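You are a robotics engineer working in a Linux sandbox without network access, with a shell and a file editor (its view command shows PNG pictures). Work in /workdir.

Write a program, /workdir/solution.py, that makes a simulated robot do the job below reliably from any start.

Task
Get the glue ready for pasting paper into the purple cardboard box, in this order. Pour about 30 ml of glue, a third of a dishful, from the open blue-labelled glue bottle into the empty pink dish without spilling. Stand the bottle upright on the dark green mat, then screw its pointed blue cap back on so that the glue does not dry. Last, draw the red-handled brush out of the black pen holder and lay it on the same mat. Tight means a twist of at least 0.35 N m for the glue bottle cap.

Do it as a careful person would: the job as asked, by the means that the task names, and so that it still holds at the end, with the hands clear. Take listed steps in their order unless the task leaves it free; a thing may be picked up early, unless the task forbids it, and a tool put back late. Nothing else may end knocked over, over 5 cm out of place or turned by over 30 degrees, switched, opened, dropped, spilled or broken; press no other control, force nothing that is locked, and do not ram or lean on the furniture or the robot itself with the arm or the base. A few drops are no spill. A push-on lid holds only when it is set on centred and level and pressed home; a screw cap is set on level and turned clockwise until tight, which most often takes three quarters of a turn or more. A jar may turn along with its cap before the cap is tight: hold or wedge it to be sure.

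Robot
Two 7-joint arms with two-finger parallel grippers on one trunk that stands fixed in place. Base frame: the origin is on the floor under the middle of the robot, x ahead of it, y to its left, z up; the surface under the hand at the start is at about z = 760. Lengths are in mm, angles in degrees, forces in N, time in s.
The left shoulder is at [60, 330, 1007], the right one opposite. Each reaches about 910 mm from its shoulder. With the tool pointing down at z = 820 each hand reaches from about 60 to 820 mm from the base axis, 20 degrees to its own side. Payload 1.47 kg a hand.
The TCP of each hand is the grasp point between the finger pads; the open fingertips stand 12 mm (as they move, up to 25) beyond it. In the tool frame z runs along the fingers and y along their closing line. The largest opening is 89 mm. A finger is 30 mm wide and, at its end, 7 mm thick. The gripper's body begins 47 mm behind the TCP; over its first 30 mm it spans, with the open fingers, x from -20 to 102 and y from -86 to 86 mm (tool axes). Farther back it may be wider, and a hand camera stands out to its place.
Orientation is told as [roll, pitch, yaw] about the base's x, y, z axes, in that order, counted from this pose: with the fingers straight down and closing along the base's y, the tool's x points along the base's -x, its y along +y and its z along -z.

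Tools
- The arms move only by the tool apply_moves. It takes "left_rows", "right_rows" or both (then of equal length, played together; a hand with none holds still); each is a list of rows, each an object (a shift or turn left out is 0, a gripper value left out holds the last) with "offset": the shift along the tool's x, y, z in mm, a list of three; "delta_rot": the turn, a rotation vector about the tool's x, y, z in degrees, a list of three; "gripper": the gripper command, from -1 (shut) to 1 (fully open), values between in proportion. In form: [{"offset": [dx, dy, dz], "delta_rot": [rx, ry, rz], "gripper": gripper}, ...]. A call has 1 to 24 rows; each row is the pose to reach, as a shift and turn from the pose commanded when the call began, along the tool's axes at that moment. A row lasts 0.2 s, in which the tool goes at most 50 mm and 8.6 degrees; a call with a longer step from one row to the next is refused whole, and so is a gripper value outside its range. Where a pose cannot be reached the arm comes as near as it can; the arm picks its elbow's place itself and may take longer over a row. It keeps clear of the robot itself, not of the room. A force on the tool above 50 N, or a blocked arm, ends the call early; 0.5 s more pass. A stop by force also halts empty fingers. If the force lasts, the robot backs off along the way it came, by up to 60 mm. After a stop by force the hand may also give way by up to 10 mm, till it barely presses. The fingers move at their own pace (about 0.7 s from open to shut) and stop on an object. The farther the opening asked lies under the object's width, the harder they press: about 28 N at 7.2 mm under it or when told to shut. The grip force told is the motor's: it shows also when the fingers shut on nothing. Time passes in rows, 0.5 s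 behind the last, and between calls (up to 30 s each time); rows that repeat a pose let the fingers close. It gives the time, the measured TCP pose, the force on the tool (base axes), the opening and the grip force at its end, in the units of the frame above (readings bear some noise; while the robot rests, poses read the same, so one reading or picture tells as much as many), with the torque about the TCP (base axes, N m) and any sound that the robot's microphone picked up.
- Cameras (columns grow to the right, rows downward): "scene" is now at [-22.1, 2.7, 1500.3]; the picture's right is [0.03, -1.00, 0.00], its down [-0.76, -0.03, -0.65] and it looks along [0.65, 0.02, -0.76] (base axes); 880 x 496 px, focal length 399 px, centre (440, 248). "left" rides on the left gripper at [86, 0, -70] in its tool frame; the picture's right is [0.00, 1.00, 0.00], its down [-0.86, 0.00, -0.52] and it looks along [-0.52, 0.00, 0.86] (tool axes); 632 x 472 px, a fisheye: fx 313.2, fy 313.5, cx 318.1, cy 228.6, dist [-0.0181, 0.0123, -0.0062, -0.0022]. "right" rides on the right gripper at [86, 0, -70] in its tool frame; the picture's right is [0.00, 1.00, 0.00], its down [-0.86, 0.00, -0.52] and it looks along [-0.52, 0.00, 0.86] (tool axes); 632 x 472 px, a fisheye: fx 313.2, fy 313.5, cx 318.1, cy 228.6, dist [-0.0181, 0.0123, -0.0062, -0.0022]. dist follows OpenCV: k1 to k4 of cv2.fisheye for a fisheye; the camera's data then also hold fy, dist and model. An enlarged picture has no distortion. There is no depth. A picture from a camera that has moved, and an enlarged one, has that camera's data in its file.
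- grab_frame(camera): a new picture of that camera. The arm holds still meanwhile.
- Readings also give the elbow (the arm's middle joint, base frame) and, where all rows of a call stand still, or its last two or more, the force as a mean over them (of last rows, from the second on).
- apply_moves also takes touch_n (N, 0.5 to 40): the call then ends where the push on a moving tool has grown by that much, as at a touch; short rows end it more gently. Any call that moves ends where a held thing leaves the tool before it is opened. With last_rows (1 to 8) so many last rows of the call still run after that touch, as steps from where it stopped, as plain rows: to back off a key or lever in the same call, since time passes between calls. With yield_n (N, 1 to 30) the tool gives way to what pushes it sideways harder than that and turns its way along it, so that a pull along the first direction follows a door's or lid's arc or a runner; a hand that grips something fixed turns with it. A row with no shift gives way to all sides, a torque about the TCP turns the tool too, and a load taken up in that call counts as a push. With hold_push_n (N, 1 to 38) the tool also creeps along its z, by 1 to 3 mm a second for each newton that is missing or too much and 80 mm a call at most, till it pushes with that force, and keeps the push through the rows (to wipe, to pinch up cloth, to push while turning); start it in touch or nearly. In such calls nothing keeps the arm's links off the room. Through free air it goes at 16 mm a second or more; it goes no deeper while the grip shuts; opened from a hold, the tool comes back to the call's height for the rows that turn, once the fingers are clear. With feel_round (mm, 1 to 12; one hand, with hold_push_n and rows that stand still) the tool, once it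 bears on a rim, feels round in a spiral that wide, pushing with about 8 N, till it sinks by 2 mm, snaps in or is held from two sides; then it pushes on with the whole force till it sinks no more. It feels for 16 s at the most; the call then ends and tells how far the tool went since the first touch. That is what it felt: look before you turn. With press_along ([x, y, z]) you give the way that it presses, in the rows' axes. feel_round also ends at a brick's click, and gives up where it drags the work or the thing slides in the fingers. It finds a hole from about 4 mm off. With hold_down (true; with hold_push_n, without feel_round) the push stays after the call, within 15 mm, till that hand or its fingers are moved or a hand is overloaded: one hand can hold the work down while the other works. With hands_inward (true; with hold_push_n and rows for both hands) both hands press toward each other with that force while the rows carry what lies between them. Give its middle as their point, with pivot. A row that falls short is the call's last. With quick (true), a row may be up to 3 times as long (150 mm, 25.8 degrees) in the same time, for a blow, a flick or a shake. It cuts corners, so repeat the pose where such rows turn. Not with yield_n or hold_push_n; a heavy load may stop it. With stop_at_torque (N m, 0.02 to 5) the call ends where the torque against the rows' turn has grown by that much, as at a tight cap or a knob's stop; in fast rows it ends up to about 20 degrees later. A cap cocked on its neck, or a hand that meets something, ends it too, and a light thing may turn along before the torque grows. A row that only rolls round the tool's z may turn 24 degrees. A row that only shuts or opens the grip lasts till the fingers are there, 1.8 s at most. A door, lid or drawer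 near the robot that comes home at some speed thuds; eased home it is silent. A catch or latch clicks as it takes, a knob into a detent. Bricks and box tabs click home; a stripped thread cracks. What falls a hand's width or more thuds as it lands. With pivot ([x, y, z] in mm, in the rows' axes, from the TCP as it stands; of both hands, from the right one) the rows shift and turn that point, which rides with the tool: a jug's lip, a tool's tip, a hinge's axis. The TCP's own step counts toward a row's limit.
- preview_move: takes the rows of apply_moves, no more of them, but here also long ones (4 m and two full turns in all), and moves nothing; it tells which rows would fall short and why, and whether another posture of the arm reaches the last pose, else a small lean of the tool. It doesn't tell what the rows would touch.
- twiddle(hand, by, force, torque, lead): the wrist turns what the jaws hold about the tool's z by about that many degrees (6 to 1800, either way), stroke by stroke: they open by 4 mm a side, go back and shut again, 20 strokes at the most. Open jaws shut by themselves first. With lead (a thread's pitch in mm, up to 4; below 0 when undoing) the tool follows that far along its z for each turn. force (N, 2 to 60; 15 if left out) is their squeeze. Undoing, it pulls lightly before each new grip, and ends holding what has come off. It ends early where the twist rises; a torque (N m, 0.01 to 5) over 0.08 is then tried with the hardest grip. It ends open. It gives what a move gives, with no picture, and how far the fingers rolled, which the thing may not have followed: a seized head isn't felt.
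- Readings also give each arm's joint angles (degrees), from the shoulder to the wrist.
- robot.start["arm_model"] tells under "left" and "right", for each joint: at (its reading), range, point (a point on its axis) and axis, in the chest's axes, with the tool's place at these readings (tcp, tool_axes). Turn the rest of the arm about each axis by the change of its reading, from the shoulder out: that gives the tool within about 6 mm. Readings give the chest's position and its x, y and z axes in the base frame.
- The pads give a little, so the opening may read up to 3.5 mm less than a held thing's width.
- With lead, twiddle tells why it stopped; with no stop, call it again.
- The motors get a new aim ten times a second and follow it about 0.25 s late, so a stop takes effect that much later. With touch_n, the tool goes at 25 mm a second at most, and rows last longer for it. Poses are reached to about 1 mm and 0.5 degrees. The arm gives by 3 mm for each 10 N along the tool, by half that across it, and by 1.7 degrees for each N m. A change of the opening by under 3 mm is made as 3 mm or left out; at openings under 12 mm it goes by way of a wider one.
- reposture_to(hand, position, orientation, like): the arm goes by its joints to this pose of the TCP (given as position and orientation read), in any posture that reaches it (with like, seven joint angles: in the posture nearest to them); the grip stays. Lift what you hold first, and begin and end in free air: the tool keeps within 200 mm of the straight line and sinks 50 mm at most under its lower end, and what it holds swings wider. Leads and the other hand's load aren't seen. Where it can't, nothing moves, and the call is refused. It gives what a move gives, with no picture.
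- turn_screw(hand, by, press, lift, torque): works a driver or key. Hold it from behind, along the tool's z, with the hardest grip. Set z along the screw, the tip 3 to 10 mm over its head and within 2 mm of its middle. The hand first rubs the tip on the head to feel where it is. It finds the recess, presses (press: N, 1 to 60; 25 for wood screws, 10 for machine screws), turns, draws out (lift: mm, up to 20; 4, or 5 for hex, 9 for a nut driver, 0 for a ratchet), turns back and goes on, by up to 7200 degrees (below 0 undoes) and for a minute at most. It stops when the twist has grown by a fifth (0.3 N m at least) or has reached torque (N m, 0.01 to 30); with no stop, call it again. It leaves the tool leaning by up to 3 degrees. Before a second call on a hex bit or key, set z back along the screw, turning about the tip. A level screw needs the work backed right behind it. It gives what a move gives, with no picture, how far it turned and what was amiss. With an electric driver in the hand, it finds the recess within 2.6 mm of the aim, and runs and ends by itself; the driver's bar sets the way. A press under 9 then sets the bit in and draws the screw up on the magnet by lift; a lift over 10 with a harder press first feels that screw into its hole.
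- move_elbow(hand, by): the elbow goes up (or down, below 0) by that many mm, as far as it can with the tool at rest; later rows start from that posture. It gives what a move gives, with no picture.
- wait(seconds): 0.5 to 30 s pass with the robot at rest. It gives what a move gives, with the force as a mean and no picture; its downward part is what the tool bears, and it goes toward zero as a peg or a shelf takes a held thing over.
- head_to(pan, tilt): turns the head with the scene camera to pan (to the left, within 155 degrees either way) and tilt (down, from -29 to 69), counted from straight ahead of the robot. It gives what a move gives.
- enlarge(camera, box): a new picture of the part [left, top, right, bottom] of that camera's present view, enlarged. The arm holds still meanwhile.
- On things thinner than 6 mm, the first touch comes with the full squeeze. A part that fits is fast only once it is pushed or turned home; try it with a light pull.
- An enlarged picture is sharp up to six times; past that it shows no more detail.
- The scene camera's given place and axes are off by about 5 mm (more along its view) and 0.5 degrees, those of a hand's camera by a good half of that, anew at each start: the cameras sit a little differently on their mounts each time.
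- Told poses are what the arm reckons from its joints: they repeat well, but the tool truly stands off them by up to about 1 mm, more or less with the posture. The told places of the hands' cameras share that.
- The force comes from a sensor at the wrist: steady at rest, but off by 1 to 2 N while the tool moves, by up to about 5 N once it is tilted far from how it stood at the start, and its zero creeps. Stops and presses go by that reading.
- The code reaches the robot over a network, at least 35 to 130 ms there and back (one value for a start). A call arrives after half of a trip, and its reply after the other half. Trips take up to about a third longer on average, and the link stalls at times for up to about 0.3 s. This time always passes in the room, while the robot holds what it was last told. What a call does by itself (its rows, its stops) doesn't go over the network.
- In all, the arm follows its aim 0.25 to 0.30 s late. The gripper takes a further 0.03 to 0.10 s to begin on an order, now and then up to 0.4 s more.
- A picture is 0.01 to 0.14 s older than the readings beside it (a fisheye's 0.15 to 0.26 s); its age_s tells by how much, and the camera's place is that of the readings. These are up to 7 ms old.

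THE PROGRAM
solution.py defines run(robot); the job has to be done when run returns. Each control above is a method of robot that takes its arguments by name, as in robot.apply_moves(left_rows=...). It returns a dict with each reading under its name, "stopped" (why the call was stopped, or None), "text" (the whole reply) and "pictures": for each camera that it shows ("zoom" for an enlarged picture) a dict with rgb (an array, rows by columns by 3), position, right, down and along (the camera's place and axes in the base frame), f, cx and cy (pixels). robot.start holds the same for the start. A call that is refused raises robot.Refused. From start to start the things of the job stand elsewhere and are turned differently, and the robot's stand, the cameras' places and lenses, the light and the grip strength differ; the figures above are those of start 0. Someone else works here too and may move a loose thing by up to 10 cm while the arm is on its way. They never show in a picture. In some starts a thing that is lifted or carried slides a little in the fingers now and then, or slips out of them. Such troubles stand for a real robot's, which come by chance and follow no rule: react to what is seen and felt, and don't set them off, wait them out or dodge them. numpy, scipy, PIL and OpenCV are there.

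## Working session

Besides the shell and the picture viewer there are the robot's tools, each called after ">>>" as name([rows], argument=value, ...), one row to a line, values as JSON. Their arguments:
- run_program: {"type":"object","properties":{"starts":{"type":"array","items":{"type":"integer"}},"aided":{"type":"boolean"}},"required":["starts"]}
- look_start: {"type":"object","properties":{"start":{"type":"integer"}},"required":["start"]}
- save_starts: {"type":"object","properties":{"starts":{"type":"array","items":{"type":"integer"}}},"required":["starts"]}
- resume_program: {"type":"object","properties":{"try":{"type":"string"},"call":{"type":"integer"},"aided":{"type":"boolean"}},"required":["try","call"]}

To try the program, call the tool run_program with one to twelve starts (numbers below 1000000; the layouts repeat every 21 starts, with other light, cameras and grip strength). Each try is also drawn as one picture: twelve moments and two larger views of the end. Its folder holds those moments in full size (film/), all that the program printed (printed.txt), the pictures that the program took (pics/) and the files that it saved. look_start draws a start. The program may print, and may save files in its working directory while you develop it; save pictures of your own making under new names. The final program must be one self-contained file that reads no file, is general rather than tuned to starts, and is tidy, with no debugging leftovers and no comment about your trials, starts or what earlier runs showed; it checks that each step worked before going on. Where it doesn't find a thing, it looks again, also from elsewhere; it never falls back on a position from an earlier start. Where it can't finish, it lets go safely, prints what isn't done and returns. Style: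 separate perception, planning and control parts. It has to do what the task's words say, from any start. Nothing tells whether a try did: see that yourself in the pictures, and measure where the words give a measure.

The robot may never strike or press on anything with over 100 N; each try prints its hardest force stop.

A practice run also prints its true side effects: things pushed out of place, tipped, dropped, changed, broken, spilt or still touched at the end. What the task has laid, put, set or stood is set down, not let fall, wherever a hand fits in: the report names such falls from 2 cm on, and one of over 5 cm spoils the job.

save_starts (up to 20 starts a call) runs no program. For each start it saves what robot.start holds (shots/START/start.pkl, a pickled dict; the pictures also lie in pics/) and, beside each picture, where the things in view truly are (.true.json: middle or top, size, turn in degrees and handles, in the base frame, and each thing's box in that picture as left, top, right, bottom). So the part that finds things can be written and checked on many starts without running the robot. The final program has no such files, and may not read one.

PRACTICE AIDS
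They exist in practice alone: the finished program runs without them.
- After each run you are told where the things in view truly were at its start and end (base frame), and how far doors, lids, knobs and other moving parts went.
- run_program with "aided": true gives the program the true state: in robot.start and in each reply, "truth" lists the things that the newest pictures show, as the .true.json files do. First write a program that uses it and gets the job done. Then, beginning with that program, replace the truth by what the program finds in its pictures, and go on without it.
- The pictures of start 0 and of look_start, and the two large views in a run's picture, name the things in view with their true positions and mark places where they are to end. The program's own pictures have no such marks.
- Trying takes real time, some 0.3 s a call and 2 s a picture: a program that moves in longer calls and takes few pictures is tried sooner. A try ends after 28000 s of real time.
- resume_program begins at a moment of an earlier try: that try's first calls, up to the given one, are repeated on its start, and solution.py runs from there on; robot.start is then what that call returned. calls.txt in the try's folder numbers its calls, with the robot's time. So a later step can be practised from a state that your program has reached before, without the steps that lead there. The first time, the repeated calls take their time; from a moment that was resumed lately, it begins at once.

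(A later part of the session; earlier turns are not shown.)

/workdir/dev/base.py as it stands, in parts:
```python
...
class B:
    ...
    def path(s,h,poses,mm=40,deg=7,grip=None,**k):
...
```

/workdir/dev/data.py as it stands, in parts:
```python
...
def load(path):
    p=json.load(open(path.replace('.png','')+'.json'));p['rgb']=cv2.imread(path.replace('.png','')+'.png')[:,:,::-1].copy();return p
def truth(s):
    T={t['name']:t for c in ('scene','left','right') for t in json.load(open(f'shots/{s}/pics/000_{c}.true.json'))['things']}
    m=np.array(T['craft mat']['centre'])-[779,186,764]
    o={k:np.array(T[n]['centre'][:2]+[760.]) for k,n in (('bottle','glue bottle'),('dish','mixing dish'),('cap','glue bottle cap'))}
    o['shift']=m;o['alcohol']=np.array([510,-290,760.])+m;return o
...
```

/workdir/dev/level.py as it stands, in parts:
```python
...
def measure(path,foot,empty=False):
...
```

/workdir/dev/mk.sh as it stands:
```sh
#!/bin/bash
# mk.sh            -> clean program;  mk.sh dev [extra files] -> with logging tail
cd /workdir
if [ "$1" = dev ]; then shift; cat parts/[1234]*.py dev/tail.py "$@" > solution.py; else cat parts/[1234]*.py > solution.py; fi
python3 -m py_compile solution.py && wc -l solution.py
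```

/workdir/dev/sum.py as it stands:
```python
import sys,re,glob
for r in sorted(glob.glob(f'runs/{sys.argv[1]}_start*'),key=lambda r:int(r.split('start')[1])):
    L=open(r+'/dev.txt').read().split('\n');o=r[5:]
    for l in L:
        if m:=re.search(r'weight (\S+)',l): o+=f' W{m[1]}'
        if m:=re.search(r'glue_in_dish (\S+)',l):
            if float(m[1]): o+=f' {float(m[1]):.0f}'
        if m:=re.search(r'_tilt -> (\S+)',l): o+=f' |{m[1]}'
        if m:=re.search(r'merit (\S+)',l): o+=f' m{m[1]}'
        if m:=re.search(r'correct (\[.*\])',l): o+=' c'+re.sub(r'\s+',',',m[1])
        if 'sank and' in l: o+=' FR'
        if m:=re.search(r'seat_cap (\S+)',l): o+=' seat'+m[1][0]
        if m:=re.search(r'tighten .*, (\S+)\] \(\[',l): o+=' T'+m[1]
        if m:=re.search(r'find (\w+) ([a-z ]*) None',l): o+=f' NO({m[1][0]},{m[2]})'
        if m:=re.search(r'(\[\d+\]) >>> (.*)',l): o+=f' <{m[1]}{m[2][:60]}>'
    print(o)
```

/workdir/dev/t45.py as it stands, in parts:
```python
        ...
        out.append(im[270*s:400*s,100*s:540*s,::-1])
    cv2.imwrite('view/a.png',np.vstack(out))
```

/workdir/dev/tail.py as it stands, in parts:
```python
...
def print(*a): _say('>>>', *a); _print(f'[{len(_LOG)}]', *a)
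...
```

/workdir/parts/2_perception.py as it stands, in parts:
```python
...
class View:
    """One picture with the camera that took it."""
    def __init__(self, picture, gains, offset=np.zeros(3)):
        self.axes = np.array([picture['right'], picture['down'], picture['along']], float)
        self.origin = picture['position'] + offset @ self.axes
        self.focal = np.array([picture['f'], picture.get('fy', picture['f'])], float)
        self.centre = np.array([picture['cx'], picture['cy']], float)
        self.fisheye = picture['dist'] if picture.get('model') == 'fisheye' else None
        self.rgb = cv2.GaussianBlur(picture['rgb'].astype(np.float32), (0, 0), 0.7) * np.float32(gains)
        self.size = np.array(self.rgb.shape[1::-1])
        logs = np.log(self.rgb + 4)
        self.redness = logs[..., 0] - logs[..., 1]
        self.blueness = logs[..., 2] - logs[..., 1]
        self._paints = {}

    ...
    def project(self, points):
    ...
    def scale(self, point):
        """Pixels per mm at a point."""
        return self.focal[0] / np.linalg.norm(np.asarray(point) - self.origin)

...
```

>>> run_program(starts=[204,105,55,206], aided=true)

```text
start 204: the program ran to its end; ended at 349 s after 239 calls; force stops 0; side effects: none; picture: runs/028_start204/film.png
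truly, at the start (base frame, mm): glue bottle middle [398.0, -35.0, 834.0], turned 103.0 degrees; mixing dish middle [358.0, 275.0, 777.0], turned 55.0 degrees; craft mat middle [779.0, 136.0, 764.0], turned -90.0 degrees; glue brush middle [816.0, -257.0, 851.0], turned 0.0 degrees; alcohol bottle cap middle [510.0, -340.0, 863.0], turned -100.0 degrees; glue bottle cap middle [380.0, -180.0, 781.0], turned -90.0 degrees; bow middle [489.0, -162.0, 765.0], turned -95.0 degrees; alcohol bottle middle [510.0, -340.0, 814.0], turned -100.0 degrees; lime paint cap middle [604.0, -227.0, 806.0], turned 140.0 degrees; white paint cap middle [632.0, -229.0, 824.0], turned 130.0 degrees; pen middle [559.0, -264.0, 763.0], turned 164.0 degrees; paint bottle middle [604.0, -227.0, 784.0], turned 140.0 degrees; paint bottle middle [632.0, -229.0, 793.0], turned 130.0 degrees; stirring stick middle [490.0, 210.0, 761.0], turned -93.0 degrees; cardboard offcut middle [649.0, -159.0, 761.0], turned -90.0 degrees; rolled paper middle [672.0, -160.0, 781.0], its own corners [[756.0, -118.0, 793.0], [755.0, -173.0, 790.0], [595.0, -213.0, 787.0], [601.0, -174.0, 801.0]], 26% lying open
truly, at the end (base frame, mm): glue bottle middle [668.0, 86.0, 839.0], turned 177.0 degrees; mixing dish middle [358.0, 275.0, 777.0], turned 55.0 degrees; craft mat middle [779.0, 136.0, 764.0], turned -90.0 degrees; glue brush middle [733.0, 29.0, 771.0], turned -53.0 degrees; alcohol bottle cap middle [510.0, -340.0, 863.0], turned -100.0 degrees; cardboard scrap middle [270.0, -500.0, 762.0], turned -65.0 degrees; alcohol bottle middle [510.0, -340.0, 814.0], turned -100.0 degrees; lid panel middle [544.0, 500.0, 762.0], turned -90.0 degrees
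truly, parts that move: glue gun trigger turns from 0 (shut) to 24 (open) degrees: -0 at the start, -0 to -0 on the way, -0 at the end; hot glue stick slides from 0 (shut) to 49 (open) mm: 0 at the start, 0 to 0 on the way, 0 at the end
[239] All steps are done.

start 105: the program ran to its end; ended at 377 s after 252 calls; force stops 0; side effects: none; picture: runs/028_start105/film.png
truly, at the start (base frame, mm): glue bottle middle [530.0, 39.0, 834.0], turned -81.0 degrees; mixing dish middle [304.0, 167.0, 777.0], turned -107.0 degrees; craft mat middle [779.0, 186.0, 764.0], turned -90.0 degrees; glue brush middle [816.0, -207.0, 851.0], turned 0.0 degrees; alcohol bottle cap middle [510.0, -290.0, 863.0], turned -100.0 degrees; glue bottle cap middle [380.0, -130.0, 781.0], turned -90.0 degrees; alcohol bottle middle [510.0, -290.0, 814.0], turned -100.0 degrees; bow middle [489.0, -112.0, 765.0], turned -95.0 degrees; lime paint cap middle [604.0, -177.0, 806.0], turned 140.0 degrees; white paint cap middle [632.0, -179.0, 824.0], turned 130.0 degrees; pen middle [559.0, -214.0, 763.0], turned 164.0 degrees; paint bottle middle [604.0, -177.0, 784.0], turned 140.0 degrees; paint bottle middle [632.0, -179.0, 793.0], turned 130.0 degrees; cardboard offcut middle [649.0, -109.0, 761.0], turned -90.0 degrees; rolled paper middle [672.0, -110.0, 781.0], its own corners [[756.0, -68.0, 793.0], [755.0, -123.0, 790.0], [595.0, -163.0, 787.0], [601.0, -124.0, 801.0]], 26% lying open; plastic palette middle [652.0, -227.0, 761.0], turned -90.0 degrees
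truly, at the end (base frame, mm): glue bottle middle [666.0, 138.0, 839.0], turned -22.0 degrees; mixing dish middle [304.0, 167.0, 777.0], turned -107.0 degrees; craft mat middle [779.0, 186.0, 764.0], turned -90.0 degrees; glue brush middle [736.0, 76.0, 771.0], turned -52.0 degrees; cardboard scrap middle [270.0, -450.0, 762.0], turned -65.0 degrees; alcohol bottle cap middle [510.0, -290.0, 863.0], turned -100.0 degrees; alcohol bottle middle [510.0, -290.0, 814.0], turned -100.0 degrees; lid panel middle [544.0, 550.0, 762.0], turned -90.0 degrees; glue gun cord middle [539.0, -612.0, 765.0]
truly, parts that move: glue gun trigger turns from 0 (shut) to 24 (open) degrees: -0 at the start, -0 to -0 on the way, -0 at the end; hot glue stick slides from 0 (shut) to 49 (open) mm: 0 at the start, 0 to 0 on the way, 0 at the end
[252] All steps are done.

start 55: the program ran to its end; ended at 392 s after 258 calls; force stops 0; side effects: none; picture: runs/028_start55/film.png
truly, at the start (base frame, mm): glue bottle middle [587.0, 4.0, 834.0], turned 155.0 degrees; mixing dish middle [327.0, -116.0, 777.0], turned -169.0 degrees; craft mat middle [829.0, 136.0, 764.0], turned -90.0 degrees; glue brush middle [866.0, -257.0, 851.0], turned 0.0 degrees; alcohol bottle cap middle [560.0, -340.0, 863.0], turned -100.0 degrees; glue bottle cap middle [430.0, -180.0, 781.0], turned -90.0 degrees; stirring stick middle [540.0, 210.0, 761.0], turned -93.0 degrees; alcohol bottle middle [560.0, -340.0, 814.0], turned -100.0 degrees; bow middle [539.0, -162.0, 765.0], turned -95.0 degrees; burnisher middle [605.0, 203.0, 764.0], turned -86.0 degrees; lime paint cap middle [654.0, -227.0, 806.0], turned 140.0 degrees; white paint cap middle [682.0, -229.0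, 824.0], turned 130.0 degrees; pen middle [609.0, -264.0, 763.0], turned 164.0 degrees; paint bottle middle [654.0, -227.0, 784.0], turned 140.0 degrees; foam strip middle [664.0, 187.0, 761.0], turned 84.0 degrees; paint bottle middle [682.0, -229.0, 793.0], turned 130.0 degrees
truly, at the end (base frame, mm): glue bottle middle [709.0, 91.0, 839.0], turned -179.0 degrees; mixing dish middle [327.0, -116.0, 777.0], turned -169.0 degrees; craft mat middle [829.0, 136.0, 764.0], turned -90.0 degrees; glue brush middle [815.0, -17.0, 773.0], turned 14.0 degrees; cardboard scrap middle [320.0, -500.0, 762.0], turned -65.0 degrees; alcohol bottle cap middle [560.0, -340.0, 863.0], turned -100.0 degrees; alcohol bottle middle [560.0, -340.0, 814.0], turned -100.0 degrees
truly, parts that move: glue gun trigger turns from 0 (shut) to 24 (open) degrees: -0 at the start, -0 to -0 on the way, -0 at the end; hot glue stick slides from 0 (shut) to 49 (open) mm: 0 at the start, 0 to 0 on the way, 0 at the end
[35] Trouble: the glue bottle has slipped
[258] All steps are done.

start 206: the program ran to its end; ended at 358 s after 239 calls; force stops 0; side effects: none; picture: runs/028_start206/film.png
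truly, at the start (base frame, mm): glue bottle middle [311.0, -28.0, 834.0], turned 86.0 degrees; mixing dish middle [422.0, 147.0, 777.0], turned 43.0 degrees; craft mat middle [779.0, 186.0, 764.0], turned -90.0 degrees; glue brush middle [816.0, -207.0, 851.0], turned 0.0 degrees; alcohol bottle cap middle [510.0, -290.0, 863.0], turned -100.0 degrees; glue bottle cap middle [380.0, -130.0, 781.0], turned -90.0 degrees; alcohol bottle middle [510.0, -290.0, 814.0], turned -100.0 degrees; stirring stick middle [490.0, 260.0, 761.0], turned -93.0 degrees; bow middle [489.0, -112.0, 765.0], turned -95.0 degrees; burnisher middle [555.0, 253.0, 764.0], turned -86.0 degrees; lime paint cap middle [604.0, -177.0, 806.0], turned 140.0 degrees; white paint cap middle [632.0, -179.0, 824.0], turned 130.0 degrees; pen middle [559.0, -214.0, 763.0], turned 164.0 degrees; foam strip middle [614.0, 237.0, 761.0], turned 84.0 degrees; paint bottle middle [604.0, -177.0, 784.0], turned 140.0 degrees
truly, at the end (base frame, mm): glue bottle middle [666.0, 138.0, 839.0], turned -176.0 degrees; mixing dish middle [422.0, 147.0, 777.0], turned 43.0 degrees; craft mat middle [779.0, 186.0, 764.0], turned -90.0 degrees; glue brush middle [732.0, 81.0, 771.0], turned -53.0 degrees; cardboard scrap middle [270.0, -450.0, 762.0], turned -65.0 degrees; alcohol bottle cap middle [510.0, -290.0, 863.0], turned -100.0 degrees; alcohol bottle middle [510.0, -290.0, 814.0], turned -100.0 degrees; lid panel middle [544.0, 550.0, 762.0], turned -90.0 degrees; glue gun cord middle [539.0, -612.0, 765.0]
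truly, parts that move: glue gun trigger turns from 0 (shut) to 24 (open) degrees: -0 at the start, -0 to -0 on the way, -0 at the end; hot glue stick slides from 0 (shut) to 49 (open) mm: 0 at the start, 0 to 0 on the way, 0 at the end
[239] All steps are done.
```

```bash
cd /workdir; python3 dev/sum.py 028; grep -h -E "mount_offset|find_neck|fit_held cap|find left cap|rod_from|shut_on (cap|brush)|feel_down" runs/028_start204/dev.txt | cut -c1-150; grep -h -E "fit_held|shut_on glue|STOP|>>>" runs/028_start55/dev.txt | head -8 | cut -c1-150; for s in 105 55 206; do grep -h -E "find_neck|find left cap" runs/028_start$s/dev.txt | cut -c1-120; done; python3 dev/level.py 028 | cut -c1-130
```

```text
028_start55 m0.39 <[35]Trouble: the glue bottle has slipped> m0.39 W1.70 m0.53 |84.0 6 |86.0 24 |86.5 28 m0.75 c[,5.1,-5.3,0.,] m0.49 m0.58 FR seatT T0.56 m0.27 <[258]All steps are done.>
028_start105 m0.39 W1.90 m0.50 |82.6 4 |84.8 12 |86.3 18 |87.2 20 |88.1 34 m0.78 c[,1.1,-4.6,0.,] m0.70 m0.54 seatT T0.57 m0.38 <[252]All steps are done.>
028_start204 m0.44 W1.30 m0.55 |84.5 6 |86.5 18 |87.5 26 |87.9 29 m0.75 c[-2.2,2.9,-0.,] m0.71 m0.55 seatT T0.57 m0.39 <[239]All steps are done.>
028_start206 m0.44 W1.70 m0.54 |84.0 4 |86.2 17 |86.6 27 |86.9 30 m0.79 c[,2.,-7.1,0.,] m0.70 m0.41 FR seatT T0.5 m0.38 <[239]All steps are done.>
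[3] mount_offset [-0.8 -1.   9.9] 0.79 
[6] mount_offset [-1.  -0.8 10.1] 0.70 
[9] mount_offset [-0.4  0.2  1.1] 0.66 
[12] mount_offset [-0.8  0.4  0.9] 0.57 
[99] feel_down True [666.5  89.9 838.6] F [ 0.8 -0.4 -0.1] 
[119] find left cap [ 379.9 -179.8  760. ]  true ([380.0, -180.0, 781.0], 0) 
[123] find left cap [ 380.1 -180.1  760. ]  true ([380.0, -180.0, 781.0], 0) 
[127] shut_on cap 27.5 [ 376.9 -177.8  789.6] F [0.2 0.1 0.6] ([380.0, -180.0, 781.0], 0) 
[130] fit_held cap [-3.7  0.  29.4] lean 14.8 score 0.71 
[135] find_neck [668.1  87.3 765. ] true ([668.0, 88.0, 839.0], 0) 
[141] find_neck [668.2  87.3 765. ] true ([668.0, 88.0, 839.0], 0) 
[147] find_neck [668.3  86.4 765. ] true ([668.0, 87.0, 839.0], 0) 
[150] fit_held cap [-3.6  0.1 29.1] lean 14.8 score 0.71 
[154] find_neck [668.2  86.5 765. ] true ([668.0, 87.0, 839.0], 0) 
[157] fit_held cap [-3.5 -0.1 29.4] lean 14.4 score 0.75 
[160] feel_down True [664.8  85.2 932.1] F [0.3 0.3 0.7] 
[164] shut_on cap 27.5 [663.5  85.  931.5] F [ 0.3 -0.6  0.2] ([668.0, 87.0, 923.0], 0) 
[169] shut_on cap 27.2 [663.8  85.4 931. ] F [ 0.7 -0.4  0.4] ([668.0, 87.0, 922.0], 0) 
[174] shut_on cap 27.5 [664.4  85.3 931. ] F [ 0.3 -0.8  0.8] ([668.0, 86.0, 922.0], 0) 
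[179] shut_on cap 27.5 [664.2  85.  929.6] F [0.5 0.  0.6] ([668.0, 86.0, 921.0], 0) 
[214] rod_from_strokes [ 816.5 -307.3  934.3] [ -0.5  52.7 -85. ] 133 true ([816.0, -257.0, 851.0], 30) 
[220] rod_from_strokes [ 817.1 -307.9  935.9] [ -1.9  53.1 -84.7] 112 true ([816.0, -257.0, 851.0], 30) 
[222] shut_on brush 9.9 [ 807.5 -285.7  908.9] F [-0.4 -0.2  0.2]  
[226] feel_down True [686.6 -14.7 794. ] F [-0.2 -0.2  0.6] 
[29] shut_on glue bottle 50.4 [584.    4.6 832.8] F [ 0.  -0.3  0.2]  
[31] fit_held neck ring [-65.4   0.9  32.7] lean 65.5 score 0.92 
[35] fit_held neck ring [-113.3    1.1   56.4] lean 64.8 score 0.78 
[35] >>> Trouble: the glue bottle has slipped
[57] shut_on glue bottle 50.0 [583.9   3.8 833.2] F [-0.2 -0.4  0.2]  
[59] fit_held neck ring [-66.4   0.8  32.7] lean 65.8 score 0.93 
[63] fit_held neck ring [-66.5   1.   32.4] lean 66.0 score 0.93 
[65] fit_held neck ring [-66.5   1.   32.4] lean 66.0 score 0.93 
[131] find left cap [ 381.1 -130.3  760. ]  true ([380.0, -130.0, 781.0], 0) 
[135] find left cap [ 380.6 -130.5  760. ]  true ([380.0, -130.0, 781.0], 0) 
[147] find_neck [666.8 139.  765. ] true ([666.0, 139.0, 839.0], 0) 
[153] find_neck [666.8 138.9 765. ] true ([666.0, 139.0, 839.0], 0) 
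[159] find_neck [666.9 139.1 765. ] true ([666.0, 139.0, 839.0], 0) 
[166] find_neck [666.8 139.  765. ] true ([666.0, 139.0, 839.0], 0) 
[136] find left cap [ 429.6 -178.   760. ]  true ([430.0, -180.0, 781.0], 0) 
[140] find left cap [ 430.1 -178.6  760. ]  true ([430.0, -180.0, 781.0], 0) 
[151] find_neck [709.1  90.7 765. ] true ([709.0, 90.0, 839.0], 0) 
[157] find_neck [709.1  90.7 765. ] true ([709.0, 90.0, 839.0], 0) 
[163] find_neck [708.7  92.4 765. ] true ([709.0, 91.0, 839.0], 0) 
[171] find_neck [708.6  91.9 765. ] true ([709.0, 91.0, 839.0], 0) 
[119] find left cap [ 380.1 -131.8  760. ]  true ([380.0, -130.0, 781.0], 0) 
[123] find left cap [ 379.5 -131.3  760. ]  true ([380.0, -130.0, 781.0], 0) 
[135] find_neck [667.7 136.1 765. ] true ([667.0, 138.0, 839.0], 0) 
[141] find_neck [667.7 136.3 765. ] true ([667.0, 138.0, 839.0], 0) 
[146] find_neck [667.6 135.6 765. ] true ([667.0, 137.0, 839.0], 0) 
[154] find_neck [667.2 135.8 765. ] true ([667.0, 137.0, 839.0], 0) 
028_start55 est 28.2 share 0.550 | rim 40.2 r 31.0 z 6.4 (0.22) | rim 40.2 r 30.1 z 9.6 (0.90) | rim 40.2 r 33.0 z 15.2 (0.09)
028_start105 est 33.8 share 0.572 | rim 40.1 r 30.9 z 6.2 (0.14) | rim 40.1 r 33.1 z 16.7 (0.12) | rim 40.1 r 33.1 z 16.5 (0.12)
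028_start204 est 28.6 share 0.551 | rim 39.7 r 30.3 z 7.0 (0.31) | rim 39.7 r 32.5 z 15.7 (0.14) | rim 39.7 r 32.5 z 15.8 (0.10)
028_start206 est 30.5 share 0.559 | rim 39.7 r 30.5 z 6.4 (0.35) | rim 39.7 r 32.7 z 16.0 (0.13) | rim 39.7 r 32.7 z 16.0 (0.14)
```

```bash
cd /workdir; dev/mk.sh; awk 'length>120' solution.py; grep -c "_LOG" solution.py; cp solution.py sol_v5.py
```

```text
1753 solution.py
0
```

>>> run_program(starts=[212,213,214,215,216,217,218,219,220,221,222,223], aided=false)

```text
start 212: the program ran to its end; ended at 370 s after 258 calls; force stops 0; side effects: none; picture: runs/029_start212/film.png
truly, at the start (base frame, mm): glue bottle middle [344.0, -155.0, 834.0], turned 75.0 degrees; mixing dish middle [240.0, 110.0, 777.0], turned 158.0 degrees; craft mat middle [779.0, 86.0, 764.0], turned -90.0 degrees; glue brush middle [816.0, -307.0, 851.0], turned 0.0 degrees; stirring stick middle [490.0, 160.0, 761.0], turned -93.0 degrees; burnisher middle [555.0, 153.0, 764.0], turned -86.0 degrees; foam strip middle [614.0, 137.0, 761.0], turned 84.0 degrees; bow middle [489.0, -212.0, 765.0], turned -95.0 degrees; glue bottle cap middle [380.0, -230.0, 781.0], turned -90.0 degrees; alcohol bottle cap middle [510.0, -390.0, 863.0], turned -100.0 degrees; straightedge middle [696.0, -139.0, 761.0], turned 174.0 degrees; cardboard offcut middle [649.0, -209.0, 761.0], turned -90.0 degrees; rolled paper middle [672.0, -210.0, 781.0], its own corners [[756.0, -168.0, 793.0], [755.0, -223.0, 790.0], [595.0, -263.0, 787.0], [601.0, -224.0, 801.0]], 26% lying open; lime paint cap middle [604.0, -277.0, 806.0], turned 140.0 degrees; white paint cap middle [632.0, -279.0, 824.0], turned 130.0 degrees; paint bottle middle [604.0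, -277.0, 784.0], turned 140.0 degrees
truly, at the end (base frame, mm): glue bottle middle [666.0, 37.0, 839.0], turned 142.0 degrees; mixing dish middle [240.0, 110.0, 777.0], turned 158.0 degrees; craft mat middle [779.0, 86.0, 764.0], turned -90.0 degrees; glue brush middle [736.0, -33.0, 771.0], turned -54.0 degrees; alcohol bottle cap middle [510.0, -390.0, 863.0], turned -100.0 degrees; cardboard scrap middle [270.0, -550.0, 762.0], turned -65.0 degrees; alcohol bottle middle [510.0, -390.0, 814.0], turned -100.0 degrees; lid panel middle [544.0, 450.0, 762.0], turned -90.0 degrees
truly, parts that move: glue gun trigger turns from 0 (shut) to 24 (open) degrees: -0 at the start, -0 to -0 on the way, -0 at the end
Trouble: the bottle has slid down in the fingers
All steps are done.

start 213: the program ran to its end; ended at 337 s after 228 calls; force stops 0; side effects: none; picture: runs/029_start213/film.png
truly, at the start (base frame, mm): glue bottle middle [298.0, -124.0, 834.0], turned 86.0 degrees; mixing dish middle [338.0, 7.0, 777.0], turned -15.0 degrees; craft mat middle [779.0, 86.0, 764.0], turned -90.0 degrees; glue brush middle [816.0, -307.0, 851.0], turned 0.0 degrees; glue bottle cap middle [380.0, -230.0, 781.0], turned -90.0 degrees; alcohol bottle cap middle [510.0, -390.0, 863.0], turned -100.0 degrees; stirring stick middle [490.0, 160.0, 761.0], turned -93.0 degrees; burnisher middle [555.0, 153.0, 764.0], turned -86.0 degrees; bow middle [489.0, -212.0, 765.0], turned -95.0 degrees; alcohol bottle middle [510.0, -390.0, 814.0], turned -100.0 degrees; foam strip middle [614.0, 137.0, 761.0], turned 84.0 degrees; lime paint cap middle [604.0, -277.0, 806.0], turned 140.0 degrees; white paint cap middle [632.0, -279.0, 824.0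], turned 130.0 degrees
truly, at the end (base frame, mm): glue bottle middle [668.0, 34.0, 839.0], turned 175.0 degrees; mixing dish middle [338.0, 7.0, 777.0], turned -15.0 degrees; craft mat middle [779.0, 86.0, 764.0], turned -90.0 degrees; glue brush middle [735.0, -25.0, 771.0], turned -54.0 degrees; alcohol bottle cap middle [510.0, -390.0, 863.0], turned -100.0 degrees; cardboard scrap middle [270.0, -550.0, 762.0], turned -65.0 degrees; alcohol bottle middle [510.0, -390.0, 814.0], turned -100.0 degrees; lid panel middle [544.0, 450.0, 762.0], turned -90.0 degrees
truly, parts that move: glue gun trigger turns from 0 (shut) to 24 (open) degrees: -0 at the start, -0 to -0 on the way, -0 at the end
All steps are done.

start 214: the program ran to its end; ended at 373 s after 239 calls; force stops 0; side effects: none; picture: runs/029_start214/film.png
truly, at the start (base frame, mm): glue bottle middle [530.0, 72.0, 834.0], turned 7.0 degrees; mixing dish middle [345.0, 93.0, 777.0], turned 54.0 degrees; craft mat middle [779.0, 187.0, 764.0], turned -90.0 degrees; glue brush middle [816.0, -206.0, 851.0], turned 0.0 degrees; stirring stick middle [490.0, 260.0, 761.0], turned -93.0 degrees; burnisher middle [555.0, 253.0, 764.0], turned -86.0 degrees; alcohol bottle cap middle [510.0, -290.0, 863.0], turned -100.0 degrees; glue bottle cap middle [380.0, -130.0, 781.0], turned -90.0 degrees; foam strip middle [614.0, 237.0, 761.0], turned 84.0 degrees; bow middle [489.0, -112.0, 765.0], turned -95.0 degrees; alcohol bottle middle [510.0, -290.0, 814.0], turned -100.0 degrees; lime paint cap middle [604.0, -177.0, 806.0], turned 140.0 degrees; white paint cap middle [632.0, -179.0, 824.0], turned 130.0 degrees; pen middle [559.0, -214.0, 763.0], turned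 164.0 degrees; paint bottle middle [604.0, -177.0, 784.0], turned 140.0 degrees; paint bottle middle [632.0, -179.0, 793.0], turned 130.0 degrees
truly, at the end (base frame, mm): glue bottle middle [666.0, 133.0, 839.0], turned 9.0 degrees; mixing dish middle [345.0, 93.0, 777.0], turned 54.0 degrees; craft mat middle [779.0, 187.0, 764.0], turned -90.0 degrees; glue brush middle [736.0, 82.0, 771.0], turned -52.0 degrees; cardboard scrap middle [270.0, -450.0, 762.0], turned -65.0 degrees; alcohol bottle cap middle [510.0, -290.0, 863.0], turned -100.0 degrees; alcohol bottle middle [510.0, -290.0, 814.0], turned -100.0 degrees; lid panel middle [544.0, 550.0, 762.0], turned -90.0 degrees; glue gun cord middle [539.0, -612.0, 765.0]
truly, parts that move: glue gun trigger turns from 0 (shut) to 24 (open) degrees: -0 at the start, -0 to -0 on the way, -0 at the end
All steps are done.

start 215: the program ran to its end; ended at 415 s after 276 calls; force stops 0; side effects: none; picture: runs/029_start215/film.png
truly, at the start (base frame, mm): glue bottle middle [459.0, 71.0, 834.0], turned -128.0 degrees; mixing dish middle [402.0, 230.0, 777.0], turned -3.0 degrees; craft mat middle [829.0, 136.0, 764.0], turned -90.0 degrees; glue brush middle [866.0, -257.0, 851.0], turned 0.0 degrees; alcohol bottle cap middle [560.0, -340.0, 863.0], turned -100.0 degrees; glue bottle cap middle [430.0, -180.0, 781.0], turned -90.0 degrees; bow middle [539.0, -162.0, 765.0], turned -95.0 degrees; alcohol bottle middle [560.0, -340.0, 814.0], turned -100.0 degrees; stirring stick middle [540.0, 210.0, 761.0], turned -93.0 degrees; lime paint cap middle [654.0, -227.0, 806.0], turned 140.0 degrees; white paint cap middle [682.0, -229.0, 824.0], turned 130.0 degrees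; pen middle [609.0, -264.0, 763.0], turned 164.0 degrees; burnisher middle [605.0, 203.0, 764.0], turned -86.0 degrees; paint bottle middle [654.0, -227.0, 784.0], turned 140.0 degrees; paint bottle middle [682.0, -229.0, 793.0], turned 130.0 degrees; foam strip middle [664.0, 187.0, 761.0], turned 84.0 degrees
truly, at the end (base frame, mm): glue bottle middle [714.0, 91.0, 839.0], turned -76.0 degrees; mixing dish middle [402.0, 230.0, 777.0], turned -3.0 degrees; craft mat middle [829.0, 136.0, 764.0], turned -90.0 degrees; glue brush middle [792.0, 12.0, 773.0], turned 34.0 degrees; cardboard scrap middle [320.0, -500.0, 762.0], turned -65.0 degrees; alcohol bottle cap middle [560.0, -340.0, 863.0], turned -100.0 degrees; alcohol bottle middle [560.0, -340.0, 814.0], turned -100.0 degrees
truly, parts that move: glue gun trigger turns from 0 (shut) to 24 (open) degrees: -0 at the start, -0 to -0 on the way, -0 at the end; hot glue stick slides from 0 (shut) to 49 (open) mm: 0 at the start, 0 to 0 on the way, 0 at the end
Trouble: the glue bottle has slipped
All steps are done.

start 216: the program ran to its end; ended at 356 s after 240 calls; force stops 0; side effects: none; picture: runs/029_start216/film.png
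truly, at the start (base frame, mm): glue bottle middle [291.0, -107.0, 834.0], turned -26.0 degrees; mixing dish middle [358.0, 81.0, 777.0], turned -120.0 degrees; craft mat middle [779.0, 136.0, 764.0], turned -90.0 degrees; glue brush middle [816.0, -257.0, 851.0], turned 0.0 degrees; alcohol bottle cap middle [510.0, -340.0, 863.0], turned -100.0 degrees; glue bottle cap middle [380.0, -180.0, 781.0], turned -90.0 degrees; alcohol bottle middle [510.0, -340.0, 814.0], turned -100.0 degrees; bow middle [489.0, -162.0, 765.0], turned -95.0 degrees; lime paint cap middle [604.0, -227.0, 806.0], turned 140.0 degrees; white paint cap middle [632.0, -229.0, 824.0], turned 130.0 degrees; pen middle [559.0, -264.0, 763.0], turned 164.0 degrees; paint bottle middle [604.0, -227.0, 784.0], turned 140.0 degrees; paint bottle middle [632.0, -229.0, 793.0], turned 130.0 degrees; stirring stick middle [490.0, 210.0, 761.0], turned -93.0 degrees; burnisher middle [555.0, 203.0, 764.0], turned -86.0 degrees; cardboard offcut middle [649.0, -159.0, 761.0], turned -90.0 degrees
truly, at the end (base frame, mm): glue bottle middle [668.0, 84.0, 839.0], turned 79.0 degrees; mixing dish middle [358.0, 81.0, 777.0], turned -120.0 degrees; craft mat middle [779.0, 136.0, 764.0], turned -90.0 degrees; glue brush middle [739.0, 32.0, 771.0], turned -53.0 degrees; alcohol bottle cap middle [510.0, -340.0, 863.0], turned -100.0 degrees; cardboard scrap middle [270.0, -500.0, 762.0], turned -65.0 degrees; alcohol bottle middle [510.0, -340.0, 814.0], turned -100.0 degrees; lid panel middle [544.0, 500.0, 762.0], turned -90.0 degrees
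truly, parts that move: glue gun trigger turns from 0 (shut) to 24 (open) degrees: -0 at the start, -0 to -0 on the way, -0 at the end; hot glue stick slides from 0 (shut) to 49 (open) mm: 0 at the start, 0 to 0 on the way, 0 at the end
All steps are done.

start 217: the program ran to its end; ended at 347 s after 238 calls; force stops 0; side effects: none; picture: runs/029_start217/film.png
truly, at the start (base frame, mm): glue bottle middle [560.0, 40.0, 834.0], turned 33.0 degrees; mixing dish middle [463.0, 258.0, 777.0], turned 64.0 degrees; craft mat middle [829.0, 186.0, 764.0], turned -90.0 degrees; glue brush middle [866.0, -207.0, 851.0], turned 0.0 degrees; glue bottle cap middle [430.0, -130.0, 781.0], turned -90.0 degrees; alcohol bottle cap middle [560.0, -290.0, 863.0], turned -100.0 degrees; bow middle [539.0, -112.0, 765.0], turned -95.0 degrees; alcohol bottle middle [560.0, -290.0, 814.0], turned -100.0 degrees; lime paint cap middle [654.0, -177.0, 806.0], turned 140.0 degrees; pen middle [609.0, -214.0, 763.0], turned 164.0 degrees; white paint cap middle [682.0, -179.0, 824.0], turned 130.0 degrees; paint bottle middle [654.0, -177.0, 784.0], turned 140.0 degrees; stirring stick middle [540.0, 260.0, 761.0], turned -93.0 degrees; paint bottle middle [682.0, -179.0, 793.0], turned 130.0 degrees; cardboard offcut middle [699.0, -109.0, 761.0], turned -90.0 degrees; burnisher middle [605.0, 253.0, 764.0], turned -86.0 degrees
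truly, at the end (base frame, mm): glue bottle middle [716.0, 132.0, 839.0], turned 46.0 degrees; mixing dish middle [463.0, 258.0, 777.0], turned 64.0 degrees; craft mat middle [829.0, 186.0, 764.0], turned -90.0 degrees; glue brush middle [790.0, 71.0, 773.0], turned 35.0 degrees; cardboard scrap middle [320.0, -450.0, 762.0], turned -65.0 degrees; alcohol bottle cap middle [560.0, -290.0, 863.0], turned -100.0 degrees
truly, parts that move: glue gun trigger turns from 0 (shut) to 24 (open) degrees: -0 at the start, -0 to -0 on the way, -0 at the end; hot glue stick slides from 0 (shut) to 49 (open) mm: 0 at the start, 0 to 0 on the way, 0 at the end
All steps are done.

start 218: the program ran to its end; ended at 369 s after 243 calls; force stops 0; side effects: none; picture: runs/029_start218/film.png
truly, at the start (base frame, mm): glue bottle middle [356.0, -182.0, 834.0], turned 170.0 degrees; mixing dish middle [304.0, 189.0, 777.0], turned -40.0 degrees; craft mat middle [829.0, 136.0, 764.0], turned -90.0 degrees; glue brush middle [866.0, -257.0, 851.0], turned 0.0 degrees; alcohol bottle cap middle [560.0, -340.0, 863.0], turned -100.0 degrees; glue bottle cap middle [430.0, -180.0, 781.0], turned -90.0 degrees; alcohol bottle middle [560.0, -340.0, 814.0], turned -100.0 degrees; bow middle [539.0, -162.0, 765.0], turned -95.0 degrees; lime paint cap middle [654.0, -227.0, 806.0], turned 140.0 degrees; pen middle [609.0, -264.0, 763.0], turned 164.0 degrees; white paint cap middle [682.0, -229.0, 824.0], turned 130.0 degrees; paint bottle middle [654.0, -227.0, 784.0], turned 140.0 degrees; paint bottle middle [682.0, -229.0, 793.0], turned 130.0 degrees; stirring stick middle [540.0, 210.0, 761.0], turned -93.0 degrees; cardboard scrap middle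 [320.0, -500.0, 762.0], turned -65.0 degrees; cardboard offcut middle [699.0, -159.0, 761.0], turned -90.0 degrees
truly, at the end (base frame, mm): glue bottle middle [715.0, 86.0, 839.0], turned -131.0 degrees; mixing dish middle [304.0, 189.0, 777.0], turned -40.0 degrees; craft mat middle [829.0, 136.0, 764.0], turned -90.0 degrees; glue brush middle [790.0, 19.0, 773.0], turned 35.0 degrees; cardboard scrap middle [320.0, -500.0, 762.0], turned -65.0 degrees; alcohol bottle cap middle [560.0, -340.0, 863.0], turned -100.0 degrees; alcohol bottle middle [560.0, -340.0, 814.0], turned -100.0 degrees
truly, parts that move: glue gun trigger turns from 0 (shut) to 24 (open) degrees: -0 at the start, -0 to -0 on the way, -0 at the end; hot glue stick slides from 0 (shut) to 49 (open) mm: 0 at the start, 0 to 0 on the way, 0 at the end
All steps are done.

start 219: the program ran to its end; ended at 374 s after 249 calls; force stops 0; side effects: none; picture: runs/029_start219/film.png
truly, at the start (base frame, mm): glue bottle middle [547.0, -12.0, 834.0], turned -144.0 degrees; mixing dish middle [450.0, 193.0, 777.0], turned -47.0 degrees; craft mat middle [829.0, 136.0, 764.0], turned -90.0 degrees; glue brush middle [866.0, -257.0, 851.0], turned 0.0 degrees; glue bottle cap middle [430.0, -180.0, 781.0], turned -90.0 degrees; alcohol bottle cap middle [560.0, -340.0, 863.0], turned -100.0 degrees; bow middle [539.0, -162.0, 765.0], turned -95.0 degrees; stirring stick middle [540.0, 210.0, 761.0], turned -93.0 degrees; alcohol bottle middle [560.0, -340.0, 814.0], turned -100.0 degrees; lime paint cap middle [654.0, -227.0, 806.0], turned 140.0 degrees; white paint cap middle [682.0, -229.0, 824.0], turned 130.0 degrees; pen middle [609.0, -264.0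, 763.0], turned 164.0 degrees; burnisher middle [605.0, 203.0, 764.0], turned -86.0 degrees; paint bottle middle [654.0, -227.0, 784.0], turned 140.0 degrees
truly, at the end (base frame, mm): glue bottle middle [716.0, 83.0, 839.0], turned -130.0 degrees; mixing dish middle [450.0, 193.0, 777.0], turned -47.0 degrees; craft mat middle [829.0, 136.0, 764.0], turned -90.0 degrees; glue brush middle [785.0, 18.0, 773.0], turned 35.0 degrees; cardboard scrap middle [320.0, -500.0, 762.0], turned -65.0 degrees; alcohol bottle cap middle [560.0, -340.0, 863.0], turned -100.0 degrees; alcohol bottle middle [560.0, -340.0, 814.0], turned -100.0 degrees
truly, parts that move: glue gun trigger turns from 0 (shut) to 24 (open) degrees: -0 at the start, -0 to -0 on the way, -0 at the end
All steps are done.

start 220: the program ran to its end; ended at 378 s after 239 calls; force stops 0; side effects: none; picture: runs/029_start220/film.png
truly, at the start (base frame, mm): glue bottle middle [445.0, -259.0, 834.0], turned -165.0 degrees; mixing dish middle [318.0, 225.0, 777.0], turned 65.0 degrees; craft mat middle [779.0, 136.0, 764.0], turned -90.0 degrees; glue brush middle [816.0, -257.0, 851.0], turned 0.0 degrees; alcohol bottle cap middle [510.0, -340.0, 863.0], turned -100.0 degrees; alcohol bottle middle [510.0, -340.0, 814.0], turned -100.0 degrees; glue bottle cap middle [380.0, -180.0, 781.0], turned -90.0 degrees; bow middle [489.0, -162.0, 765.0], turned -95.0 degrees; lime paint cap middle [604.0, -227.0, 806.0], turned 140.0 degrees; white paint cap middle [632.0, -229.0, 824.0], turned 130.0 degrees; pen middle [559.0, -264.0, 763.0], turned 164.0 degrees; paint bottle middle [604.0, -227.0, 784.0], turned 140.0 degrees; paint bottle middle [632.0,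 -229.0, 793.0], turned 130.0 degrees; cardboard offcut middle [649.0, -159.0, 761.0], turned -90.0 degrees; plastic palette middle [652.0, -277.0, 761.0], turned -90.0 degrees; glitter glue tube middle [668.0, -266.0, 768.0], turned 71.0 degrees
truly, at the end (base frame, mm): glue bottle middle [667.0, 86.0, 839.0], turned -106.0 degrees; mixing dish middle [318.0, 225.0, 777.0], turned 65.0 degrees; craft mat middle [779.0, 136.0, 764.0], turned -90.0 degrees; glue brush middle [737.0, 33.0, 771.0], turned -53.0 degrees; alcohol bottle cap middle [510.0, -340.0, 863.0], turned -100.0 degrees; cardboard scrap middle [270.0, -500.0, 762.0], turned -65.0 degrees; alcohol bottle middle [510.0, -340.0, 814.0], turned -100.0 degrees; lid panel middle [544.0, 500.0, 762.0], turned -90.0 degrees
truly, parts that move: glue gun trigger turns from 0 (shut) to 24 (open) degrees: -0 at the start, -0 to -0 on the way, -0 at the end; hot glue stick slides from 0 (shut) to 49 (open) mm: 0 at the start, 0 to 0 on the way, 0 at the end
All steps are done.

start 221: the program ran to its end; ended at 330 s after 233 calls; force stops 0; side effects: none; picture: runs/029_start221/film.png
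truly, at the start (base frame, mm): glue bottle middle [530.0, 45.0, 834.0], turned 129.0 degrees; mixing dish middle [360.0, -47.0, 777.0], turned -168.0 degrees; craft mat middle [779.0, 136.0, 764.0], turned -90.0 degrees; glue brush middle [816.0, -257.0, 851.0], turned 0.0 degrees; glue bottle cap middle [380.0, -180.0, 781.0], turned -90.0 degrees; alcohol bottle cap middle [510.0, -340.0, 863.0], turned -100.0 degrees; bow middle [489.0, -162.0, 765.0], turned -95.0 degrees; alcohol bottle middle [510.0, -340.0, 814.0], turned -100.0 degrees; stirring stick middle [490.0, 210.0, 761.0], turned -93.0 degrees; lime paint cap middle [604.0, -227.0, 806.0], turned 140.0 degrees; white paint cap middle [632.0, -229.0, 824.0], turned 130.0 degrees; pen middle [559.0, -264.0, 763.0], turned 164.0 degrees; burnisher middle [555.0, 203.0, 764.0], turned -86.0 degrees; paint bottle middle [604.0, -227.0, 784.0], turned 140.0 degrees; paint bottle middle [632.0, -229.0, 793.0], turned 130.0 degrees; foam strip middle [614.0, 187.0, 761.0], turned 84.0 degrees
truly, at the end (base frame, mm): glue bottle middle [665.0, 82.0, 839.0], turned 125.0 degrees; mixing dish middle [360.0, -47.0, 777.0], turned -168.0 degrees; craft mat middle [779.0, 136.0, 764.0], turned -90.0 degrees; glue brush middle [740.0, 33.0, 771.0], turned -53.0 degrees; alcohol bottle cap middle [510.0, -340.0, 863.0], turned -100.0 degrees; cardboard scrap middle [270.0, -500.0, 762.0], turned -65.0 degrees; alcohol bottle middle [510.0, -340.0, 814.0], turned -100.0 degrees; lid panel middle [544.0, 500.0, 762.0], turned -90.0 degrees
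truly, parts that move: glue gun trigger turns from 0 (shut) to 24 (open) degrees: -0 at the start, -0 to -0 on the way, -0 at the end; hot glue stick slides from 0 (shut) to 49 (open) mm: 0 at the start, 0 to 0 on the way, 0 at the end
All steps are done.

start 222: the program ran to its end; ended at 353 s after 240 calls; force stops 0; side effects: none; picture: runs/029_start222/film.png
truly, at the start (base frame, mm): glue bottle middle [526.0, 16.0, 834.0], turned -123.0 degrees; mixing dish middle [369.0, 24.0, 777.0], turned 144.0 degrees; craft mat middle [829.0, 86.0, 764.0], turned -90.0 degrees; glue brush middle [866.0, -307.0, 851.0], turned 0.0 degrees; alcohol bottle cap middle [560.0, -390.0, 863.0], turned -100.0 degrees; glue bottle cap middle [430.0, -230.0, 781.0], turned -90.0 degrees; bow middle [539.0, -212.0, 765.0], turned -95.0 degrees; alcohol bottle middle [560.0, -390.0, 814.0], turned -100.0 degrees; stirring stick middle [540.0, 160.0, 761.0], turned -93.0 degrees; lime paint cap middle [654.0, -277.0, 806.0], turned 140.0 degrees; white paint cap middle [682.0, -279.0, 824.0], turned 130.0 degrees; burnisher middle [605.0, 153.0, 764.0], turned -86.0 degrees; pen middle [609.0, -314.0, 763.0], turned 164.0 degrees; paint bottle middle [654.0, -277.0, 784.0], turned 140.0 degrees; paint bottle middle [682.0, -279.0, 793.0], turned 130.0 degrees; foam strip middle [664.0, 137.0, 761.0], turned 84.0 degrees
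truly, at the end (base frame, mm): glue bottle middle [714.0, 33.0, 839.0], turned -121.0 degrees; mixing dish middle [369.0, 24.0, 777.0], turned 144.0 degrees; craft mat middle [829.0, 86.0, 764.0], turned -90.0 degrees; glue brush middle [795.0, -25.0, 773.0], turned 35.0 degrees; cardboard scrap middle [320.0, -550.0, 762.0], turned -65.0 degrees; alcohol bottle cap middle [560.0, -390.0, 863.0], turned -100.0 degrees; alcohol bottle middle [560.0, -390.0, 814.0], turned -100.0 degrees
truly, parts that move: glue gun trigger turns from 0 (shut) to 24 (open) degrees: -0 at the start, -0 to -0 on the way, -0 at the end; hot glue stick slides from 0 (shut) to 49 (open) mm: 0 at the start, 0 to 0 on the way, 0 at the end
All steps are done.

start 223: the program ran to its end; ended at 436 s after 293 calls; force stops 0; side effects: none; picture: runs/029_start223/film.png
truly, at the start (base frame, mm): glue bottle middle [587.0, 4.0, 834.0], turned 155.0 degrees; mixing dish middle [327.0, -116.0, 777.0], turned -169.0 degrees; craft mat middle [829.0, 137.0, 764.0], turned -90.0 degrees; glue brush middle [866.0, -256.0, 851.0], turned 0.0 degrees; stirring stick middle [540.0, 210.0, 761.0], turned -93.0 degrees; burnisher middle [605.0, 203.0, 764.0], turned -86.0 degrees; glue bottle cap middle [430.0, -180.0, 781.0], turned -90.0 degrees; foam strip middle [664.0, 187.0, 761.0], turned 84.0 degrees; alcohol bottle cap middle [560.0, -340.0, 863.0], turned -100.0 degrees; bow middle [539.0, -162.0, 765.0], turned -95.0 degrees; alcohol bottle middle [560.0, -340.0, 814.0], turned -100.0 degrees
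truly, at the end (base frame, mm): glue bottle middle [715.0, 90.0, 839.0], turned -150.0 degrees; mixing dish middle [327.0, -116.0, 777.0], turned -169.0 degrees; craft mat middle [829.0, 137.0, 764.0], turned -90.0 degrees; glue brush middle [793.0, 19.0, 773.0], turned 35.0 degrees; cardboard scrap middle [320.0, -500.0, 762.0], turned -65.0 degrees; alcohol bottle cap middle [560.0, -340.0, 863.0], turned -100.0 degrees; alcohol bottle middle [560.0, -340.0, 814.0], turned -100.0 degrees
truly, parts that move: glue gun trigger turns from 0 (shut) to 24 (open) degrees: -0 at the start, -0 to -0 on the way, -0 at the end; hot glue stick slides from 0 (shut) to 49 (open) mm: 0 at the start, 0 to 0 on the way, 0 at the end
Trouble: stopped in row 10 (left hand): the held thing left the tool; the commanded pose is now the measured one
All steps are done.
```

```bash
cd /workdir; cat > dev/verify.py <<'E'
"""verify.py RUN : pool height from the head's last zooms of the dish, and a montage of dish / cap / mat at the end"""
import sys;sys.path.insert(0,'dev');from level import *
tiles=[]
for d in sorted(glob.glob(f'runs/{sys.argv[1]}*'),key=lambda r:int(r.split('start')[1])):
    s=int(d.split('start')[1]);T=data.truth(s%21);spot=T['shift']+[667,137,765+150]
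    P=sorted(glob.glob(d+'/pics/*_zoom.png'),key=lambda p:-int(p.split('/')[-1].split('_')[0]));D=[];C=B=None
    for p in P:
        j=json.load(open(p[:-4]+'.json'))
        if j['position'][2]<1380: continue
        j['rgb']=np.zeros((496,880,3),np.uint8);v=View(j,np.ones(3));wide=880/v.scale(T['dish'])
        mid=lambda q:np.abs(v.project(q)-[440,248]).max()<150
        if wide<400 and mid(T['dish']+35*Z): D.append(p)
        if wide<400 and C is None and mid(spot): C=p
        if wide>600 and B is None: B=p
    m=[measure(p,T['dish']) for p in D[:3]];z=np.median([x[2] for x in m])
    print(s,'pool z',[round(x[2],1) for x in m],'-> %.0f ml'%np.interp(z,(11,14.5,15.5,16.5,18,21),(16,27,30,33,38,49)))
    sq=lambda p,w:cv2.resize(cv2.imread(p)[:,440-w:440+w],(int(w*2*200/496),200),interpolation=cv2.INTER_AREA)
    t=np.hstack([sq(D[0],200),sq(C,150),sq(B,420)]);cv2.putText(t,str(s),(2,16),0,.6,(0,255,255),2);tiles.append(t)
tiles+=[tiles[0]*0]*(-len(tiles)%3)
cv2.imwrite('view/a.png',np.vstack([np.hstack(tiles[i:i+3]) for i in range(0,len(tiles),3)]))
E
python3 dev/verify.py 029
```

```text
212 pool z [] -> nan ml
numpy/_core/fromnumeric.py:3860: RuntimeWarning: Mean of empty slice.
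  return _methods._mean(a, axis=axis, dtype=dtype,
numpy/_core/_methods.py:144: RuntimeWarning: invalid value encountered in scalar divide
  ret = ret.dtype.type(ret / rcount)
Traceback (most recent call last):
  File "/workdir/dev/verify.py", line 18, in <module>
    t=np.hstack([sq(D[0],200),sq(C,150),sq(B,420)]);cv2.putText(t,str(s),(2,16),0,.6,(0,255,255),2);tiles.append(t)
                    ~^^^
IndexError: list index out of range
```

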